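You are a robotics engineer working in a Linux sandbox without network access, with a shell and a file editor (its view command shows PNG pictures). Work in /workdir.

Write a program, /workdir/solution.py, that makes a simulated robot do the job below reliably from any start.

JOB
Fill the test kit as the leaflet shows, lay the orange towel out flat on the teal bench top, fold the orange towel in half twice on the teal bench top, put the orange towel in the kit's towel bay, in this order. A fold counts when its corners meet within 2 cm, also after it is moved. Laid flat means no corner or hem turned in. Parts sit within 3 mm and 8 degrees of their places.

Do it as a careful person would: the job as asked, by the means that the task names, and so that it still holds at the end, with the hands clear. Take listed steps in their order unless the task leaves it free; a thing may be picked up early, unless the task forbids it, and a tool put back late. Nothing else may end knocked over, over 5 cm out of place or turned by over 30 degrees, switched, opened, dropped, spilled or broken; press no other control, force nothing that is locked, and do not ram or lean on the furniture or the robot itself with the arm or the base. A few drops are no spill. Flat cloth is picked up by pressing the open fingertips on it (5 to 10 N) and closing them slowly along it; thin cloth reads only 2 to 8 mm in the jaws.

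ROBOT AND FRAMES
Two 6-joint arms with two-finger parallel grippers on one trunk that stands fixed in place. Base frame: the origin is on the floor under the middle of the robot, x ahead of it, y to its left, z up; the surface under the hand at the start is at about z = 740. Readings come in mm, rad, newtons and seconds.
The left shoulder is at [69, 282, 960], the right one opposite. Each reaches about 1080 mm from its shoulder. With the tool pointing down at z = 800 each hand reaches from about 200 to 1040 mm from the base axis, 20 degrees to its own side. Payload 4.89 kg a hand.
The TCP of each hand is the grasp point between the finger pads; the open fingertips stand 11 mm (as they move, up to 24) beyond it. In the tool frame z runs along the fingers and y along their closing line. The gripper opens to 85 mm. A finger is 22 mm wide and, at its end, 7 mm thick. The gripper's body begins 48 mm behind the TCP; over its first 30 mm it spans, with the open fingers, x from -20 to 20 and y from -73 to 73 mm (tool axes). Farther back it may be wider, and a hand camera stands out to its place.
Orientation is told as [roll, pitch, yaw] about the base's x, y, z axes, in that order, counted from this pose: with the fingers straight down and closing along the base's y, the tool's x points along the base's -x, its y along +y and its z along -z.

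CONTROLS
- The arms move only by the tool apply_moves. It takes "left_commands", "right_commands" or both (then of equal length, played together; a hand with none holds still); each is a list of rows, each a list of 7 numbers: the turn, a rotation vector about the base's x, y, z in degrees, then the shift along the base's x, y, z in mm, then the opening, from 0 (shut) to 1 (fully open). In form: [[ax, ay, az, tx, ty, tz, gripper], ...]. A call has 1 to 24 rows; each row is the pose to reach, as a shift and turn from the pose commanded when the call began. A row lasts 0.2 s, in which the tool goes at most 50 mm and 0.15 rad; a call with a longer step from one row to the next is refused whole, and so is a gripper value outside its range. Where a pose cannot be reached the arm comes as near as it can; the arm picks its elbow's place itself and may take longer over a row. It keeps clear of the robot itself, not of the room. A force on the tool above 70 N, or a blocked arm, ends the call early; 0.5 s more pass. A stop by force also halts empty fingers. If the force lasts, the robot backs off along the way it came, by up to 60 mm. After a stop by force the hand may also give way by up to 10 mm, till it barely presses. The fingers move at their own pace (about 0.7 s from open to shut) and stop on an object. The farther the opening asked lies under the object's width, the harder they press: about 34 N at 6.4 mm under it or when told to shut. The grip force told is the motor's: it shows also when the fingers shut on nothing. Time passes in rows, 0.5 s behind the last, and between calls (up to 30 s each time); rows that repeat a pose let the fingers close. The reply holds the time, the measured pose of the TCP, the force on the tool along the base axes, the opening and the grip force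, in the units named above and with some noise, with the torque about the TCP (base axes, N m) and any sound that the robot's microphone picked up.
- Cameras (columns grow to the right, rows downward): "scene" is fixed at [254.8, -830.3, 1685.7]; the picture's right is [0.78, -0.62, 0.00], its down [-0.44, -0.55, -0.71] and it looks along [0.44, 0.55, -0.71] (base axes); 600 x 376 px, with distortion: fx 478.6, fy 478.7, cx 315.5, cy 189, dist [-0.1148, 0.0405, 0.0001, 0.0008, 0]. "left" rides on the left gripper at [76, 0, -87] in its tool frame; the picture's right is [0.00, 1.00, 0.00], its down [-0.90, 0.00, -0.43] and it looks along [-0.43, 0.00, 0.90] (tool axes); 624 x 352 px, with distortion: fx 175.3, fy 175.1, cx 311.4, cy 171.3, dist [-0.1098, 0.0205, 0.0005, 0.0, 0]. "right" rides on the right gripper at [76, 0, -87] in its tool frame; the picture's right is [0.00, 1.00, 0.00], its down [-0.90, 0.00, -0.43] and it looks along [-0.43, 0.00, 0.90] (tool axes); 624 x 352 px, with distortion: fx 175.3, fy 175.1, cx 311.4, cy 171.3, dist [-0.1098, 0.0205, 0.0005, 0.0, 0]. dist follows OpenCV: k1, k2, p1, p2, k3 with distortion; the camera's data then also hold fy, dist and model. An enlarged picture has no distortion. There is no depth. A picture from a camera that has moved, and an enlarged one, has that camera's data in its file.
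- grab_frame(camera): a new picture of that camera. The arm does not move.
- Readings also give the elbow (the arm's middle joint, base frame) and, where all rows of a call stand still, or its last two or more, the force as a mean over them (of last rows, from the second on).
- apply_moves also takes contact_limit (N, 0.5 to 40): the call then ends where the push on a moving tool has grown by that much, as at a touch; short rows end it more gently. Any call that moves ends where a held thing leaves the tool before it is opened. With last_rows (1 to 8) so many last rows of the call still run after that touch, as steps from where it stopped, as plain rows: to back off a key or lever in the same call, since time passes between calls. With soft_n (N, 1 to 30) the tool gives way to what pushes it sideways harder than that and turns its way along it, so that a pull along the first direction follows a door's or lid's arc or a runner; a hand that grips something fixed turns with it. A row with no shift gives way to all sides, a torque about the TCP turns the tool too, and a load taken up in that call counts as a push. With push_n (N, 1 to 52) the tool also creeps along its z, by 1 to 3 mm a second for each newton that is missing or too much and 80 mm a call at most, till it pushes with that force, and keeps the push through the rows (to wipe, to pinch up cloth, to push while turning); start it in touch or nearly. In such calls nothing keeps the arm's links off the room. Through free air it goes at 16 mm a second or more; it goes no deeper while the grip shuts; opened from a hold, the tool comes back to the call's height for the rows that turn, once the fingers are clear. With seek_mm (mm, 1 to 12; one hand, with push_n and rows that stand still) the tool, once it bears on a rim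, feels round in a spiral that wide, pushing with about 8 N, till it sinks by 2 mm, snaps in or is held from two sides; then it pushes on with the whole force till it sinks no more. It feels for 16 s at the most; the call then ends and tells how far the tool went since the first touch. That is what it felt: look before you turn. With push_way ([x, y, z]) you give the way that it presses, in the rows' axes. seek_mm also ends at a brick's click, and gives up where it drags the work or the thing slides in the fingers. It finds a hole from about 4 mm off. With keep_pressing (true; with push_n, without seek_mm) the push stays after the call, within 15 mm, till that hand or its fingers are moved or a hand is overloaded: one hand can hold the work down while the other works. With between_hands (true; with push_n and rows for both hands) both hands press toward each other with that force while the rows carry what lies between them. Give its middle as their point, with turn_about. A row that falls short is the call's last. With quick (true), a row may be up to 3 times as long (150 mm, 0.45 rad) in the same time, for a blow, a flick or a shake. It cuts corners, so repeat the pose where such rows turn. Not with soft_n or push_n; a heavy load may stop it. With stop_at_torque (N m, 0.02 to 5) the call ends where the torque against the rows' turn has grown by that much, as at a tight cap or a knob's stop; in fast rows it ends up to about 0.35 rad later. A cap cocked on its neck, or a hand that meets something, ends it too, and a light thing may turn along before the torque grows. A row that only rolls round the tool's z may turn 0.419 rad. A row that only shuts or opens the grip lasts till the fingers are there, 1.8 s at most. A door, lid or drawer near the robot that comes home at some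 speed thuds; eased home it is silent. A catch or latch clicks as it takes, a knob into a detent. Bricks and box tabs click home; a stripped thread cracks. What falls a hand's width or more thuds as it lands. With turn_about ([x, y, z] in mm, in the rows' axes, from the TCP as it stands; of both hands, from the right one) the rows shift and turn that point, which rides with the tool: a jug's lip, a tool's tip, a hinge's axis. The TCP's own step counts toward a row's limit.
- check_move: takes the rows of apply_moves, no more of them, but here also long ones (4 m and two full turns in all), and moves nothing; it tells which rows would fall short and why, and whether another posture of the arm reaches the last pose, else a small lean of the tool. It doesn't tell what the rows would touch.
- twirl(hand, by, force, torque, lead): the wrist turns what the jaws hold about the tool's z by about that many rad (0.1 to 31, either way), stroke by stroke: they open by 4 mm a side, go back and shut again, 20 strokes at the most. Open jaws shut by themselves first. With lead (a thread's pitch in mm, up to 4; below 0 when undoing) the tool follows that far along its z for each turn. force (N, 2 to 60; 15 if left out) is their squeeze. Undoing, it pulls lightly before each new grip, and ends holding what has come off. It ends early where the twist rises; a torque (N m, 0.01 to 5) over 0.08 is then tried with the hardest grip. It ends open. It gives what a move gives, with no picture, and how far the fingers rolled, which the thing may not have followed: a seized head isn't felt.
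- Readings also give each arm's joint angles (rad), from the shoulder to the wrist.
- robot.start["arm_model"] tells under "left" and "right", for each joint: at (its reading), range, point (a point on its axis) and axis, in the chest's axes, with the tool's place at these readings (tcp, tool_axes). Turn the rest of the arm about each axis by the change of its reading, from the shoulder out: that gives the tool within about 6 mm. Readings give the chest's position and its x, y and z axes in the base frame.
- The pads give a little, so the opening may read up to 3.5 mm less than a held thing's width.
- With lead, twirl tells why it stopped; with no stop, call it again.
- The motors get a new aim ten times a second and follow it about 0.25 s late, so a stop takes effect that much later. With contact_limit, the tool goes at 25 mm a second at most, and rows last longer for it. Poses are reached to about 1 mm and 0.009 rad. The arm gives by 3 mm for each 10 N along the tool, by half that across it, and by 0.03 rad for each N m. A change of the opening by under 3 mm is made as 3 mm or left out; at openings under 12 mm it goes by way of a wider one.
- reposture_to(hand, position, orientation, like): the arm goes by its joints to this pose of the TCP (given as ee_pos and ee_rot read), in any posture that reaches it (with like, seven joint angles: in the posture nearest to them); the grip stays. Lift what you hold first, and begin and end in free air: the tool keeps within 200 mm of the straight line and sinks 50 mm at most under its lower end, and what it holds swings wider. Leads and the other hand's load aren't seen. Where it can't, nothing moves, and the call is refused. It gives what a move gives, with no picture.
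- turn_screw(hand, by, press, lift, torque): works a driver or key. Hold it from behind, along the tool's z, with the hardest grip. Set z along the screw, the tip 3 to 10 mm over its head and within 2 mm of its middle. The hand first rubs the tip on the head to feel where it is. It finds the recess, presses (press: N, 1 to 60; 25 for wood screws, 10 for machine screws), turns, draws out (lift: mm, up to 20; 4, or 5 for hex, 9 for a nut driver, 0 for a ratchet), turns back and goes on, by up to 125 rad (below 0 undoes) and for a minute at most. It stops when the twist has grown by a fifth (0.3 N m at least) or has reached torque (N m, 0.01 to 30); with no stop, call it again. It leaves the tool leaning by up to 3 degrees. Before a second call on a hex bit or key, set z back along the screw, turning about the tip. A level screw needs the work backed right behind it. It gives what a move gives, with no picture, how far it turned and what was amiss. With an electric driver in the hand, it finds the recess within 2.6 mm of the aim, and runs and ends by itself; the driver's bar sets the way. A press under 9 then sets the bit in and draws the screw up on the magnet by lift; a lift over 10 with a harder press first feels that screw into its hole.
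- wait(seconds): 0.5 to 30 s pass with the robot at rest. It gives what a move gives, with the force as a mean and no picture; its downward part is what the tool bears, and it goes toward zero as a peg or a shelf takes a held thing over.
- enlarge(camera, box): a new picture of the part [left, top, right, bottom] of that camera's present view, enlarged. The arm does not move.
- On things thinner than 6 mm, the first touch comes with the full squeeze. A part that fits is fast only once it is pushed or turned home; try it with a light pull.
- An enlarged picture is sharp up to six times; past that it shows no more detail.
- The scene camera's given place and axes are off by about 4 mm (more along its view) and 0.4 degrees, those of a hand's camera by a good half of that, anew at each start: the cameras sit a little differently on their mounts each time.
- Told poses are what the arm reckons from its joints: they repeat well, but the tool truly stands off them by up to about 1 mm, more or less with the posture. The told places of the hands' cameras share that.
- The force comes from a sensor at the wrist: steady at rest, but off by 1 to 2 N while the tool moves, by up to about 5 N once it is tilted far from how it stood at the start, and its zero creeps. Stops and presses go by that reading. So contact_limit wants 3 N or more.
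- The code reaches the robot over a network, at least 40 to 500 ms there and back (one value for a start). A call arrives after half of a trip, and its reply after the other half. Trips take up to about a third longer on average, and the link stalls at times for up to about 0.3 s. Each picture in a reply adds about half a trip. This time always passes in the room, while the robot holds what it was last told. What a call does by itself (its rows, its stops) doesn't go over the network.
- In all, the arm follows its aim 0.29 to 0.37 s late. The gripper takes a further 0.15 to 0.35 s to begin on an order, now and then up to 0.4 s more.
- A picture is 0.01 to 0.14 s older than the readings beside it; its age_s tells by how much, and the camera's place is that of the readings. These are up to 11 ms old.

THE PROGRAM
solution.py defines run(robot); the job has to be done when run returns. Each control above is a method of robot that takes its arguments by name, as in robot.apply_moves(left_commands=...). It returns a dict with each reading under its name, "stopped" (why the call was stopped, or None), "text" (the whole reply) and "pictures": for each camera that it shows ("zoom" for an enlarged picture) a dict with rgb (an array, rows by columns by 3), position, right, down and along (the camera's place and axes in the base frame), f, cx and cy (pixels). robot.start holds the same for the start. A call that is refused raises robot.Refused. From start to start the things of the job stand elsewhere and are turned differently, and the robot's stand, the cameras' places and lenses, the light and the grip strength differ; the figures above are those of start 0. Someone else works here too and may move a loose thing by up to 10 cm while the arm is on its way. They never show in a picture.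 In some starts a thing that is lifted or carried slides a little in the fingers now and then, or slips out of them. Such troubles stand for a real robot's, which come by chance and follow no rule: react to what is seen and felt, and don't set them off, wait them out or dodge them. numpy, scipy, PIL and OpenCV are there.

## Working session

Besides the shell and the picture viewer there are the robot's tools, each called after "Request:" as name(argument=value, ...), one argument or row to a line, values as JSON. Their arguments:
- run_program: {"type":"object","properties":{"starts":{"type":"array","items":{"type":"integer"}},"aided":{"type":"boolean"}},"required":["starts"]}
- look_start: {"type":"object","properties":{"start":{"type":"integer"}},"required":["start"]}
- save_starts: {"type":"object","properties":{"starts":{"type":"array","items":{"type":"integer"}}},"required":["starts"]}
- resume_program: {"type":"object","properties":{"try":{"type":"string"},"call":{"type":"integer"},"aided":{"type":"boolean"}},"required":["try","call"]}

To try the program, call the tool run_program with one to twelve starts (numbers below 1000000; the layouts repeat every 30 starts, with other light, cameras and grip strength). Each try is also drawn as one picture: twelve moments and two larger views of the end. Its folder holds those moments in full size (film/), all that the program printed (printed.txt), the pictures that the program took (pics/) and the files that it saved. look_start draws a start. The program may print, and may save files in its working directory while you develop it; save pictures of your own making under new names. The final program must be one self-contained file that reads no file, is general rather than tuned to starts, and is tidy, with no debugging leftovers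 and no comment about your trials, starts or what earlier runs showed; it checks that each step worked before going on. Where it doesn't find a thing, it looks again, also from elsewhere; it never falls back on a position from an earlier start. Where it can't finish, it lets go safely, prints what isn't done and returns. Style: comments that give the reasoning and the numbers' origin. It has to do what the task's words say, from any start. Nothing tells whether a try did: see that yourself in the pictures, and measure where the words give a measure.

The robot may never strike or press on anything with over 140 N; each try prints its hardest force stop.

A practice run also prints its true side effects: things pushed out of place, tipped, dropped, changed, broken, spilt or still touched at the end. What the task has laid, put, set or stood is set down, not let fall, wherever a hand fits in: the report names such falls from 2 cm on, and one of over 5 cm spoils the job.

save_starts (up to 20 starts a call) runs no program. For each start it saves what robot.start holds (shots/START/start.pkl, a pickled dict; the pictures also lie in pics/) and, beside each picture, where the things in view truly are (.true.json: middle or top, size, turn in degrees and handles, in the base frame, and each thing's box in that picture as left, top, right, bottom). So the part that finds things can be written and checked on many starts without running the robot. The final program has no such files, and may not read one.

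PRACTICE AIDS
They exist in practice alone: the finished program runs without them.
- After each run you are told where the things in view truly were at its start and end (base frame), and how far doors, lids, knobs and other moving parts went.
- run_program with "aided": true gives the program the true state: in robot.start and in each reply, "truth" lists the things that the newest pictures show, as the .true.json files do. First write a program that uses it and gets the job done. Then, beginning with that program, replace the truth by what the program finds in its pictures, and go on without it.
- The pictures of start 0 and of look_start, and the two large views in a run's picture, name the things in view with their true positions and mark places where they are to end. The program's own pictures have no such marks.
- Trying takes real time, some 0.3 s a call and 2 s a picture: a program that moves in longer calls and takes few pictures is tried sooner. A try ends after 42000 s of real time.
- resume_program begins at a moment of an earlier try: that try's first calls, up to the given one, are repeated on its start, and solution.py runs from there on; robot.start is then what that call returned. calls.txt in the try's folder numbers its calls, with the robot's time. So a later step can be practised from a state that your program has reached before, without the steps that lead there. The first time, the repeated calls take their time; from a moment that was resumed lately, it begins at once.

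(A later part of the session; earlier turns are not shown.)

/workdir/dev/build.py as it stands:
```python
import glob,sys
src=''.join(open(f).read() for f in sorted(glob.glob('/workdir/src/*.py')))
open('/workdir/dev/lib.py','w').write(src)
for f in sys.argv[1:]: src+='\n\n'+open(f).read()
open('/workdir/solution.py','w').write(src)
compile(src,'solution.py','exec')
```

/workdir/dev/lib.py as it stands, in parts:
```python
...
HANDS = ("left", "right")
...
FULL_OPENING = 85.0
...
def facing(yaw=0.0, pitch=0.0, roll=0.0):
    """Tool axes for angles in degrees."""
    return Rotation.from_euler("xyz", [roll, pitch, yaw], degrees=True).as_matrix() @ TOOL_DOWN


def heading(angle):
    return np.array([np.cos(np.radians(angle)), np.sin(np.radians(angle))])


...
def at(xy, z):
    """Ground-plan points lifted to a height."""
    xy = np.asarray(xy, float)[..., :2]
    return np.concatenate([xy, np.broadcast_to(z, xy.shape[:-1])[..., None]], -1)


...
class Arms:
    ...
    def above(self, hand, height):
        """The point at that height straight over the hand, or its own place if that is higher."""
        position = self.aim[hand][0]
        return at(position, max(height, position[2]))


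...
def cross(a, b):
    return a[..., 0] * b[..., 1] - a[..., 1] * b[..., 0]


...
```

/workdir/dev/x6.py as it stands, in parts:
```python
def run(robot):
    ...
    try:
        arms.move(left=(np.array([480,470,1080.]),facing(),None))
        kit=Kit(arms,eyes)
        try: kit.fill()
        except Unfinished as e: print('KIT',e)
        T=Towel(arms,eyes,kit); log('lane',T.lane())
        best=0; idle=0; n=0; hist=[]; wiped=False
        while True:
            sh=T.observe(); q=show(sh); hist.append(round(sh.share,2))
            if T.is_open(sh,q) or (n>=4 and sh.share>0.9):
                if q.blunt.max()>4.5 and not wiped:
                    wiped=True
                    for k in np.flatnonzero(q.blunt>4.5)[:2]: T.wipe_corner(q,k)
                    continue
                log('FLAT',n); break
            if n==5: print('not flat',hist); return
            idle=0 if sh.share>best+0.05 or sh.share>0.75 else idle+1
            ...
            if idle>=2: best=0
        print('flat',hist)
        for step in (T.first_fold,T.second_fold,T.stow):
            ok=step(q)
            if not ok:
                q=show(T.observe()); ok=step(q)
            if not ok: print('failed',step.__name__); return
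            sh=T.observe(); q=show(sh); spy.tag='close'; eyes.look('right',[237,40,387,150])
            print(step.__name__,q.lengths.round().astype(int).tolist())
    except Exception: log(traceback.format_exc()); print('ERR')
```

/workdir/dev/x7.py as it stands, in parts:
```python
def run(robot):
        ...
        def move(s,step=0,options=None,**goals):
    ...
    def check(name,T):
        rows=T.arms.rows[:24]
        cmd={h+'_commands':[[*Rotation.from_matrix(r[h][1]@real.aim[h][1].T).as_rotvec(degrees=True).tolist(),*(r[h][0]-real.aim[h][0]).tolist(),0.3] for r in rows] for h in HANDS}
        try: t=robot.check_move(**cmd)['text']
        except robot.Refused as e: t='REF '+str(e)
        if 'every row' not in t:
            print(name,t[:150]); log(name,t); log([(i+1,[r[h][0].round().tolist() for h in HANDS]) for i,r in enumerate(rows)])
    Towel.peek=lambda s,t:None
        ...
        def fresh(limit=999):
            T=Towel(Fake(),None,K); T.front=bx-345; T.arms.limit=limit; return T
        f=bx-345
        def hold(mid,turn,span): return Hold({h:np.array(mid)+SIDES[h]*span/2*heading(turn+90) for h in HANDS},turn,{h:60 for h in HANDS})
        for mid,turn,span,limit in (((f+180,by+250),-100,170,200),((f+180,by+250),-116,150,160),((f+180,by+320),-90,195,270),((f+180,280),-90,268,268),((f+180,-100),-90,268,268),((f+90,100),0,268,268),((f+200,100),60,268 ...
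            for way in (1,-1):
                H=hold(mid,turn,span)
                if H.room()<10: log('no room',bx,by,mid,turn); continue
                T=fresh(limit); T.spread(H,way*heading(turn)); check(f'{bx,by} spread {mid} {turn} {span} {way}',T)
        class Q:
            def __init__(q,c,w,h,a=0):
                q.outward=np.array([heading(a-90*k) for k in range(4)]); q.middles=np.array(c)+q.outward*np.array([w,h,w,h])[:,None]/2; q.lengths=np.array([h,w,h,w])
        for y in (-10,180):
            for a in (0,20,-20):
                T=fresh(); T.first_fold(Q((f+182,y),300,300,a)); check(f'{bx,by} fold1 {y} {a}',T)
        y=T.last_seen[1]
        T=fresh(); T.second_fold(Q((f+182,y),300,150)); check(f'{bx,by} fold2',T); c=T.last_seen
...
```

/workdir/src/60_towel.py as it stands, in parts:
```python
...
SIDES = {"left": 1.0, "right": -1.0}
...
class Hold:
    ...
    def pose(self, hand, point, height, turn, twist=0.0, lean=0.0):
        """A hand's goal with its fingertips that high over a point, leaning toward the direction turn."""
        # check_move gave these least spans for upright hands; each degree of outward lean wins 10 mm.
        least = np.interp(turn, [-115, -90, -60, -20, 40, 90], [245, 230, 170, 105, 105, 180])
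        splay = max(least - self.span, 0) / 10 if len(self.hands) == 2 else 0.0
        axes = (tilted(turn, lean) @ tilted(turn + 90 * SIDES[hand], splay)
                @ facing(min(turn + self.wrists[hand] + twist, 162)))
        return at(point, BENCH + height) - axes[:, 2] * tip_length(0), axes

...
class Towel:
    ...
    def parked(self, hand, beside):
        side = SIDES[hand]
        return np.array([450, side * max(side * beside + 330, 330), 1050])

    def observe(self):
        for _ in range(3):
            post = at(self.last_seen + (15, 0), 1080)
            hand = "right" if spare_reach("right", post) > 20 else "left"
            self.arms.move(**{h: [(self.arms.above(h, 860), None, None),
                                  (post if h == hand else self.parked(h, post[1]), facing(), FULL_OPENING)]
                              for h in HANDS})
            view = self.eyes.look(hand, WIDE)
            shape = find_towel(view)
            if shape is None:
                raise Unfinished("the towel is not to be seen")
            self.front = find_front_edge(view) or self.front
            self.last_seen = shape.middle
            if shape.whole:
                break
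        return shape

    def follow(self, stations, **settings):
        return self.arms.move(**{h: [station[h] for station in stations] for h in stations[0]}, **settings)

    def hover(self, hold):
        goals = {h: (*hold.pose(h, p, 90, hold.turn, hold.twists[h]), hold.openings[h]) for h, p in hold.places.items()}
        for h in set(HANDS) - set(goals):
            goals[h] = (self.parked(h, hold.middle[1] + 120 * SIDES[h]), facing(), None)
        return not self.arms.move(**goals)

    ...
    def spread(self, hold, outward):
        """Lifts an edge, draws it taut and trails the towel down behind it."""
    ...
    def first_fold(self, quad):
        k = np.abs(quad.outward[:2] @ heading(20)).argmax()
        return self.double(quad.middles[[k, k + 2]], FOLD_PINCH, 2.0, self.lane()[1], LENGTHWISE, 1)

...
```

```bash
cd /workdir && grep -c "fall short" runs/015_start0/log.txt; grep -A1 "fall short" runs/015_start0/log.txt | grep -v '^--' | cut -c1-420 | awk 'NR%4==1 || NR%4==2' | head -44
```

```text
46
(750, 30) spread (585, 280) -100 170 1 left hand would fall short: row 1 (row 1: the arm would meet the other arm; short by 95.0 mm and 0.07 rad; no clear posture reaches the last pose from here; it does with the tool turned by [-0.192, 0.192, 0.017] rad about the base axes)
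right hand would fall short: row 1 (row 1: the arm would meet the other arm; short by 121.0 mm and 0.07 rad; another posture of the arm reaches the last pose)
right hand would fall short: row 1 (row 1: the arm would meet the other arm; short by 121.0 mm and 0.07 rad; no clear posture reaches the last pose from here; it does with the tool turned by [0.367, 0.367, 0.017] rad about the base axes)
[(1, [[671.0, 265.0, 854.0], [499.0, 295.0, 854.0]]), (2, [[671.0, 265.0, 765.0], [499.0, 295.0, 765.0]]), (3, [[668.0, 229.0, 894.0], [503.0, 258.0, 894.0]]), (4, [[669.0, 185.0, 978.0], [502.0, 204.0, 978.0]]), (5, [[670.0, 140.0, 1064.0], [503.0, 149.0, 1064.0]]), (6, [[671.0, 96.0, 1064.0], [503.0, 96.0, 1064.0]]), (7, [[687.0, -89.0, 1049.0], [487.0, -89.0, 1049.0]]), (8, [[687.0, 266.0, 802.0], [487.0, 266.0, 8
[(1, [[656.0, 245.0, 854.0], [514.0, 315.0, 854.0]]), (2, [[656.0, 245.0, 765.0], [514.0, 315.0, 765.0]]), (3, [[653.0, 210.0, 894.0], [518.0, 276.0, 894.0]]), (4, [[658.0, 172.0, 978.0], [514.0, 217.0, 978.0]]), (5, [[661.0, 133.0, 1064.0], [512.0, 156.0, 1064.0]]), (6, [[662.0, 96.0, 1064.0], [512.0, 96.0, 1064.0]]), (7, [[667.0, 281.0, 1049.0], [507.0, 281.0, 1049.0]]), (8, [[667.0, -74.0, 802.0], [507.0, -74.0, 8
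(750, 30) spread (585, 280) -116 150 -1 left hand would fall short: row 1 (row 1: the arm would meet the other arm; short by 125.0 mm and 0.192 rad; another posture of the arm reaches the last pose)
(750, 30) spread (585, 350) -90 195 1 right hand would fall short: row 1 (row 1: the arm would meet the other arm; short by 118.0 mm and 0.017 rad; another posture of the arm reaches the last pose)
[(1, [[684.0, 350.0, 854.0], [486.0, 350.0, 854.0]]), (2, [[684.0, 350.0, 765.0], [486.0, 350.0, 765.0]]), (3, [[681.0, 299.0, 894.0], [490.0, 299.0, 894.0]]), (4, [[681.0, 232.0, 978.0], [491.0, 232.0, 978.0]]), (5, [[682.0, 163.0, 1064.0], [491.0, 163.0, 1064.0]]), (6, [[682.0, 96.0, 1064.0], [492.0, 96.0, 1064.0]]), (7, [[722.0, 281.0, 1049.0], [452.0, 281.0, 1049.0]]), (8, [[722.0, -74.0, 802.0], [452.0, -74.0, 8
(750, 30) fold1 -10 -20 left hand would fall short: row 1 (row 1: the arm would meet the other arm; short by 145.0 mm and 0.087 rad; no clear posture reaches the last pose from here; it does with the tool turned by [-0.262, 0.0, 0.0] rad about the base axes)
[(1, [[713.0, -56.0, 854.0], [461.0, 36.0, 854.0]]), (2, [[713.0, -56.0, 768.0], [461.0, 36.0, 768.0]]), (3, [[713.0, -56.0, 924.0], [461.0, 36.0, 924.0]]), (4, [[721.0, 281.0, 924.0], [453.0, 281.0, 924.0]]), (5, [[721.0, 156.0, 869.0], [453.0, 156.0, 869.0]]), (6, [[721.0, 46.0, 787.0], [453.0, 46.0, 787.0]]), (7, [[721.0, 11.0, 773.0], [453.0, 11.0, 773.0]]), (8, [[721.0, -19.0, 843.0], [453.0, -19.0, 843.0]])]
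[(1, [[713.0, 134.0, 854.0], [461.0, 226.0, 854.0]]), (2, [[713.0, 134.0, 768.0], [461.0, 226.0, 768.0]]), (3, [[713.0, 134.0, 924.0], [461.0, 226.0, 924.0]]), (4, [[721.0, 281.0, 924.0], [453.0, 281.0, 924.0]]), (5, [[721.0, 156.0, 869.0], [453.0, 156.0, 869.0]]), (6, [[721.0, 46.0, 787.0], [453.0, 46.0, 787.0]]), (7, [[721.0, 11.0, 773.0], [453.0, 11.0, 773.0]]), (8, [[721.0, -19.0, 843.0], [453.0, -19.0, 843.0]])]
(600, 30) spread (435, 280) -100 170 1 left hand would fall short: row 1 (row 1: the arm would meet the other arm; short by 73.0 mm and 0.07 rad; no clear posture reaches the last pose from here; it does with the tool turned by [0.0, -0.262, 0.0] rad about the base axes)
(600, 30) spread (435, 280) -100 170 -1 left hand would fall short: row 1 (row 1: the arm would meet the other arm; short by 73.0 mm and 0.07 rad; another posture of the arm reaches the last pose)
right hand would fall short: row 1 (row 1: the arm would meet the other arm; short by 138.0 mm and 0.07 rad; another posture of the arm reaches the last pose)
right hand would fall short: row 1 (row 1: the arm would meet the other arm; short by 180.0 mm and 0.192 rad; another posture of the arm reaches the last pose)
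[(1, [[506.0, 245.0, 854.0], [364.0, 315.0, 854.0]]), (2, [[506.0, 245.0, 765.0], [364.0, 315.0, 765.0]]), (3, [[503.0, 206.0, 894.0], [368.0, 272.0, 894.0]]), (4, [[508.0, 163.0, 978.0], [364.0, 208.0, 978.0]]), (5, [[511.0, 119.0, 1064.0], [362.0, 141.0, 1064.0]]), (6, [[512.0, 76.0, 1064.0], [362.0, 76.0, 1064.0]]), (7, [[517.0, 261.0, 1049.0], [357.0, 261.0, 1049.0]]), (8, [[517.0, -94.0, 802.0], [357.0, -94.0, 8
[(1, [[506.0, 245.0, 854.0], [364.0, 315.0, 854.0]]), (2, [[506.0, 245.0, 765.0], [364.0, 315.0, 765.0]]), (3, [[503.0, 206.0, 894.0], [368.0, 272.0, 894.0]]), (4, [[508.0, 163.0, 978.0], [364.0, 208.0, 978.0]]), (5, [[511.0, 119.0, 1064.0], [362.0, 141.0, 1064.0]]), (6, [[512.0, 76.0, 1064.0], [362.0, 76.0, 1064.0]]), (7, [[517.0, -109.0, 1049.0], [357.0, -109.0, 1049.0]]), (8, [[517.0, 246.0, 802.0], [357.0, 246.0,
(600, 30) spread (435, 350) -90 195 1 left hand would fall short: row 2 (row 2: the arm would meet the other arm; short by 76.0 mm and 0.0 rad; no clear posture reaches the last pose from here; it does with the tool turned by [0.0, -0.524, 0.0] rad about the base axes)
(600, 30) spread (435, 350) -90 195 -1 left hand would fall short: row 2 (row 2: the arm would meet the other arm; short by 76.0 mm and 0.0 rad; another posture of the arm reaches the last pose)
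right hand would fall short: row 1, 2 (row 1: the arm would meet the other arm; short by 139.0 mm and 0.017 rad; another posture of the arm reaches the last pose)
right hand would fall short: row 1 (row 1: the arm would meet the other arm; short by 75.0 mm and 0.052 rad; another posture of the arm reaches the last pose)
[(1, [[521.0, 115.0, 854.0], [349.0, 145.0, 854.0]]), (2, [[521.0, 115.0, 765.0], [349.0, 145.0, 765.0]]), (3, [[518.0, 100.0, 894.0], [353.0, 130.0, 894.0]]), (4, [[519.0, 85.0, 978.0], [352.0, 105.0, 978.0]]), (5, [[520.0, 70.0, 1064.0], [353.0, 80.0, 1064.0]]), (6, [[521.0, 55.0, 1064.0], [353.0, 55.0, 1064.0]]), (7, [[537.0, 240.0, 1049.0], [337.0, 240.0, 1049.0]]), (8, [[537.0, -115.0, 802.0], [337.0, -115.0, 80
[(1, [[521.0, 115.0, 854.0], [349.0, 145.0, 854.0]]), (2, [[521.0, 115.0, 765.0], [349.0, 145.0, 765.0]]), (3, [[518.0, 100.0, 894.0], [353.0, 130.0, 894.0]]), (4, [[519.0, 85.0, 978.0], [352.0, 105.0, 978.0]]), (5, [[520.0, 70.0, 1064.0], [353.0, 80.0, 1064.0]]), (6, [[521.0, 55.0, 1064.0], [353.0, 55.0, 1064.0]]), (7, [[537.0, -130.0, 1049.0], [337.0, -130.0, 1049.0]]), (8, [[537.0, 225.0, 802.0], [337.0, 225.0, 80
(600, -120) spread (435, 130) -116 150 1 left hand would fall short: row 1 (row 1: the arm would meet the other arm; short by 118.0 mm and 0.192 rad; no clear posture reaches the last pose from here; it does with the tool turned by [0.367, -0.367, -0.052] rad about the base axes)
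(600, -120) spread (435, 130) -116 150 -1 left hand would fall short: row 1 (row 1: the arm would meet the other arm; short by 118.0 mm and 0.192 rad; another posture of the arm reaches the last pose)
right hand would fall short: row 1 (row 1: the arm would meet the other arm; short by 124.0 mm and 0.175 rad; another posture of the arm reaches the last pose)
right hand would fall short: row 1 (row 1: the arm would meet the other arm; short by 59.0 mm and 0.035 rad; another posture of the arm reaches the last pose)
[(1, [[671.0, 115.0, 854.0], [499.0, 145.0, 854.0]]), (2, [[671.0, 115.0, 765.0], [499.0, 145.0, 765.0]]), (3, [[668.0, 108.0, 894.0], [503.0, 138.0, 894.0]]), (4, [[669.0, 104.0, 978.0], [502.0, 124.0, 978.0]]), (5, [[670.0, 99.0, 1064.0], [503.0, 109.0, 1064.0]]), (6, [[687.0, 280.0, 1049.0], [487.0, 280.0, 1049.0]]), (7, [[687.0, -75.0, 802.0], [487.0, -75.0, 802.0]]), (8, [[687.0, -78.0, 769.0], [487.0, -78.0, 76
[(1, [[671.0, 115.0, 854.0], [499.0, 145.0, 854.0]]), (2, [[671.0, 115.0, 765.0], [499.0, 145.0, 765.0]]), (3, [[668.0, 108.0, 894.0], [503.0, 138.0, 894.0]]), (4, [[669.0, 104.0, 978.0], [502.0, 124.0, 978.0]]), (5, [[670.0, 99.0, 1064.0], [503.0, 109.0, 1064.0]]), (6, [[687.0, -90.0, 1049.0], [487.0, -90.0, 1049.0]]), (7, [[687.0, 265.0, 802.0], [487.0, 265.0, 802.0]]), (8, [[687.0, 268.0, 769.0], [487.0, 268.0, 76
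(750, -120) spread (585, 130) -116 150 1 left hand would fall short: row 1 (row 1: the arm would meet the other arm; short by 128.0 mm and 0.175 rad; no clear posture reaches the last pose from here; it does with the tool turned by [-0.192, 0.192, 0.017] rad about the base axes)
(750, -120) spread (585, 130) -116 150 -1 left hand would fall short: row 1 (row 1: the arm would meet the other arm; short by 128.0 mm and 0.175 rad; another posture of the arm reaches the last pose)
right hand would fall short: row 1 (row 1: the arm would meet the other arm; short by 97.0 mm and 0.157 rad; no clear posture reaches the last pose from here; it does with the tool turned by [0.367, 0.367, 0.052] rad about the base axes)
[(1, [[684.0, 200.0, 854.0], [486.0, 200.0, 854.0]]), (2, [[684.0, 200.0, 765.0], [486.0, 200.0, 765.0]]), (3, [[681.0, 179.0, 894.0], [490.0, 179.0, 894.0]]), (4, [[681.0, 151.0, 978.0], [491.0, 151.0, 978.0]]), (5, [[682.0, 123.0, 1064.0], [491.0, 123.0, 1064.0]]), (6, [[682.0, 95.0, 1064.0], [492.0, 95.0, 1064.0]]), (7, [[722.0, 280.0, 1049.0], [452.0, 280.0, 1049.0]]), (8, [[722.0, -75.0, 802.0], [452.0, -75.0, 8
(750, -120) spread (585, 200) -90 195 -1 right hand would fall short: row 1 (row 1: the arm would meet the other arm; short by 52.0 mm and 0.0 rad; no clear posture reaches the last pose from here; it does with the tool turned by [0.0, -0.262, 0.0] rad about the base axes)
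[(1, [[713.0, -56.0, 854.0], [461.0, 36.0, 854.0]]), (2, [[713.0, -56.0, 768.0], [461.0, 36.0, 768.0]]), (3, [[713.0, -56.0, 924.0], [461.0, 36.0, 924.0]]), (4, [[721.0, 280.0, 924.0], [453.0, 280.0, 924.0]]), (5, [[721.0, 155.0, 869.0], [453.0, 155.0, 869.0]]), (6, [[721.0, 45.0, 787.0], [453.0, 45.0, 787.0]]), (7, [[721.0, 10.0, 773.0], [453.0, 10.0, 773.0]]), (8, [[721.0, -20.0, 843.0], [453.0, -20.0, 843.0]])]
(750, -120) fold1 180 -20 left hand would fall short: row 1 (row 1: the arm would meet the other arm; short by 133.0 mm and 0.122 rad; no clear posture reaches the last pose from here; it does with the tool turned by [-0.262, 0.0, 0.0] rad about the base axes)
```

```bash
cd /workdir && python3 - <<'EOF'
p='src/60_towel.py'; s=open(p).read()
s=s.replace('''    def observe(self):
''','''    def travel(self, goals):
        """Takes both hands to their goals over the things on the bench. They change places along x only while
        they are well apart along y, or the forearms would cross."""
        def apart(places):
            shift = max(280 - (places["left"][1] - places["right"][1]), 0) / 2
            return {h: places[h] + (0, SIDES[h] * shift, 0) for h in HANDS}

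        raised = {h: self.arms.above(h, 850) for h in HANDS}
        legs = [{h: (place, None, None) for h, place in places.items()} for places in (raised, apart(raised))]
        legs += [{h: (place, *goals[h][1:]) for h, place in apart({h: goals[h][0] for h in HANDS}).items()}, goals]
        return self.follow(legs)

    def observe(self):
''')
s=s.replace('''            self.arms.move(**{h: [(self.arms.above(h, 860), None, None),
                                  (post if h == hand else self.parked(h, post[1]), facing(), FULL_OPENING)]
                              for h in HANDS})
''','''            self.travel({h: (post if h == hand else self.parked(h, post[1]), facing(), FULL_OPENING) for h in HANDS})
''')
s=s.replace("        return not self.arms.move(**goals)","        return not self.travel(goals)")
s=s.replace("k = np.abs(quad.outward[:2] @ heading(20)).argmax()","k = np.abs(quad.outward[:2] @ heading(25)).argmax()")
open(p,'w').write(s)
p='dev/x7.py'; s=open(p).read()
s=s.replace("T=fresh(limit); T.spread(H,way*heading(turn));","T=fresh(limit); T.spread(H,way*heading(turn)); post=at(T.last_seen+(15,0),1080); T.travel({h:(post if h=='right' else T.parked(h,post[1]),facing(),85) for h in HANDS});")
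s=s.replace("print(name,t[:150]);","print(name,t[:110],len(rows));")
open(p,'w').write(s)
EOF
python3 dev/build.py dev/harness.py dev/x7.py
```

```text
(no output)
```

Request:
run_program(
  starts=[0],
  aided=true,
)

```text
start 0: the program ran to its end; ended at 34 s after 97 calls; force stops 0; side effects: none; picture: runs/016_start0/film.png
truly, at the start (base frame, mm): blue test gauge middle [508.0, 44.0, 755.0], turned -125.0 degrees; green test gauge middle [410.0, -153.0, 755.0], turned -144.0 degrees; red test gauge middle [662.0, -26.0, 755.0], turned -79.0 degrees; small test adapter middle [653.0, 70.0, 756.0], turned -102.0 degrees; test coupling middle [500.0, -47.0, 758.0], turned 111.0 degrees; medium test adapter middle [533.0, -139.0, 756.0], turned -115.0 degrees; test coupling middle [682.0, -179.0, 758.0], turned -141.0 degrees; large test adapter middle [685.0, -119.0, 756.0], turned 107.0 degrees; test coupling middle [589.0, -114.0, 758.0], turned 39.0 degrees; orange towel middle [544.0, 254.0, 754.0], its own corners [[600.0, 275.0, 741.0], [654.0, 211.0, 745.0], [461.0, 249.0, 741.0], [454.0, 353.0, 741.0]], 34% lying open; teal bench top top [700.0, -20.0, 740.0], turned -90.0 degrees; kit's towel bay top [622.0, -345.0, 744.0], turned -90.0 degrees; test kit leaflet middle [898.0, -186.0, 873.0], turned -90.0 degrees; test kit case middle [558.0, -345.0, 754.0], turned -90.0 degrees
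truly, at the end (base frame, mm): blue test gauge middle [508.0, 44.0, 755.0], turned -125.0 degrees; green test gauge middle [410.0, -153.0, 755.0], turned -144.0 degrees; red test gauge middle [662.0, -26.0, 755.0], turned -79.0 degrees; small test adapter middle [653.0, 70.0, 756.0], turned -102.0 degrees; test coupling middle [500.0, -47.0, 758.0], turned 111.0 degrees; medium test adapter middle [533.0, -139.0, 756.0], turned -115.0 degrees; test coupling middle [682.0, -179.0, 758.0], turned -141.0 degrees; large test adapter middle [685.0, -119.0, 756.0], turned 107.0 degrees; test coupling middle [589.0, -114.0, 758.0], turned 39.0 degrees; orange towel middle [544.0, 254.0, 754.0], its own corners [[600.0, 275.0, 741.0], [654.0, 211.0, 745.0], [461.0, 249.0, 741.0], [454.0, 353.0, 741.0]], 34% lying open; teal bench top top [700.0, -20.0, 740.0], turned -90.0 degrees; kit's towel bay top [622.0, -345.0, 744.0], turned -90.0 degrees
(750, 30) spread (585, 280) -116 150 1 left hand would fall short: row 3, 4 (row 3: the arm would meet the other arm; short by 12.0 mm and 0.0 rad; a 16
(750, 30) spread (585, 280) -116 150 -1 left hand would fall short: row 3, 4 (row 3: the arm would meet the other arm; short by 12.0 mm and 0.0 rad; a 16
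(600, 30) spread (435, 280) -116 150 1 left hand would fall short: row 3, 4 (row 3: the arm would meet the other arm; short by 25.0 mm and 0.0 rad; a 16
(600, 30) spread (435, 280) -116 150 -1 left hand would fall short: row 3, 4 (row 3: the arm would meet the other arm; short by 25.0 mm and 0.0 rad; a 16
done
```

```bash
cd /workdir && sed -i 's/\[245, 230, 170, 105, 105, 180\]/[280, 230, 170, 105, 105, 180]/' src/60_towel.py && sed -i "s/hist.append(round(sh.share,2))/hist.append(round(float(sh.share),2))/; s/print(step.__name__,q.len/print(q.len/" dev/x6.py && python3 dev/build.py dev/harness.py dev/x6.py && python3 dev/mock.py 3 9
```

```text
flat [0.32, 1.01]
[300, 149, 300, 149]
[150, 149, 150, 149]
[140, 139, 140, 139]
mock time 104 state 5
flat [0.32, 0.77, 1.0]
[300, 150, 300, 150]
[150, 150, 150, 150]
[140, 139, 140, 139]
mock time 131 state 5
```

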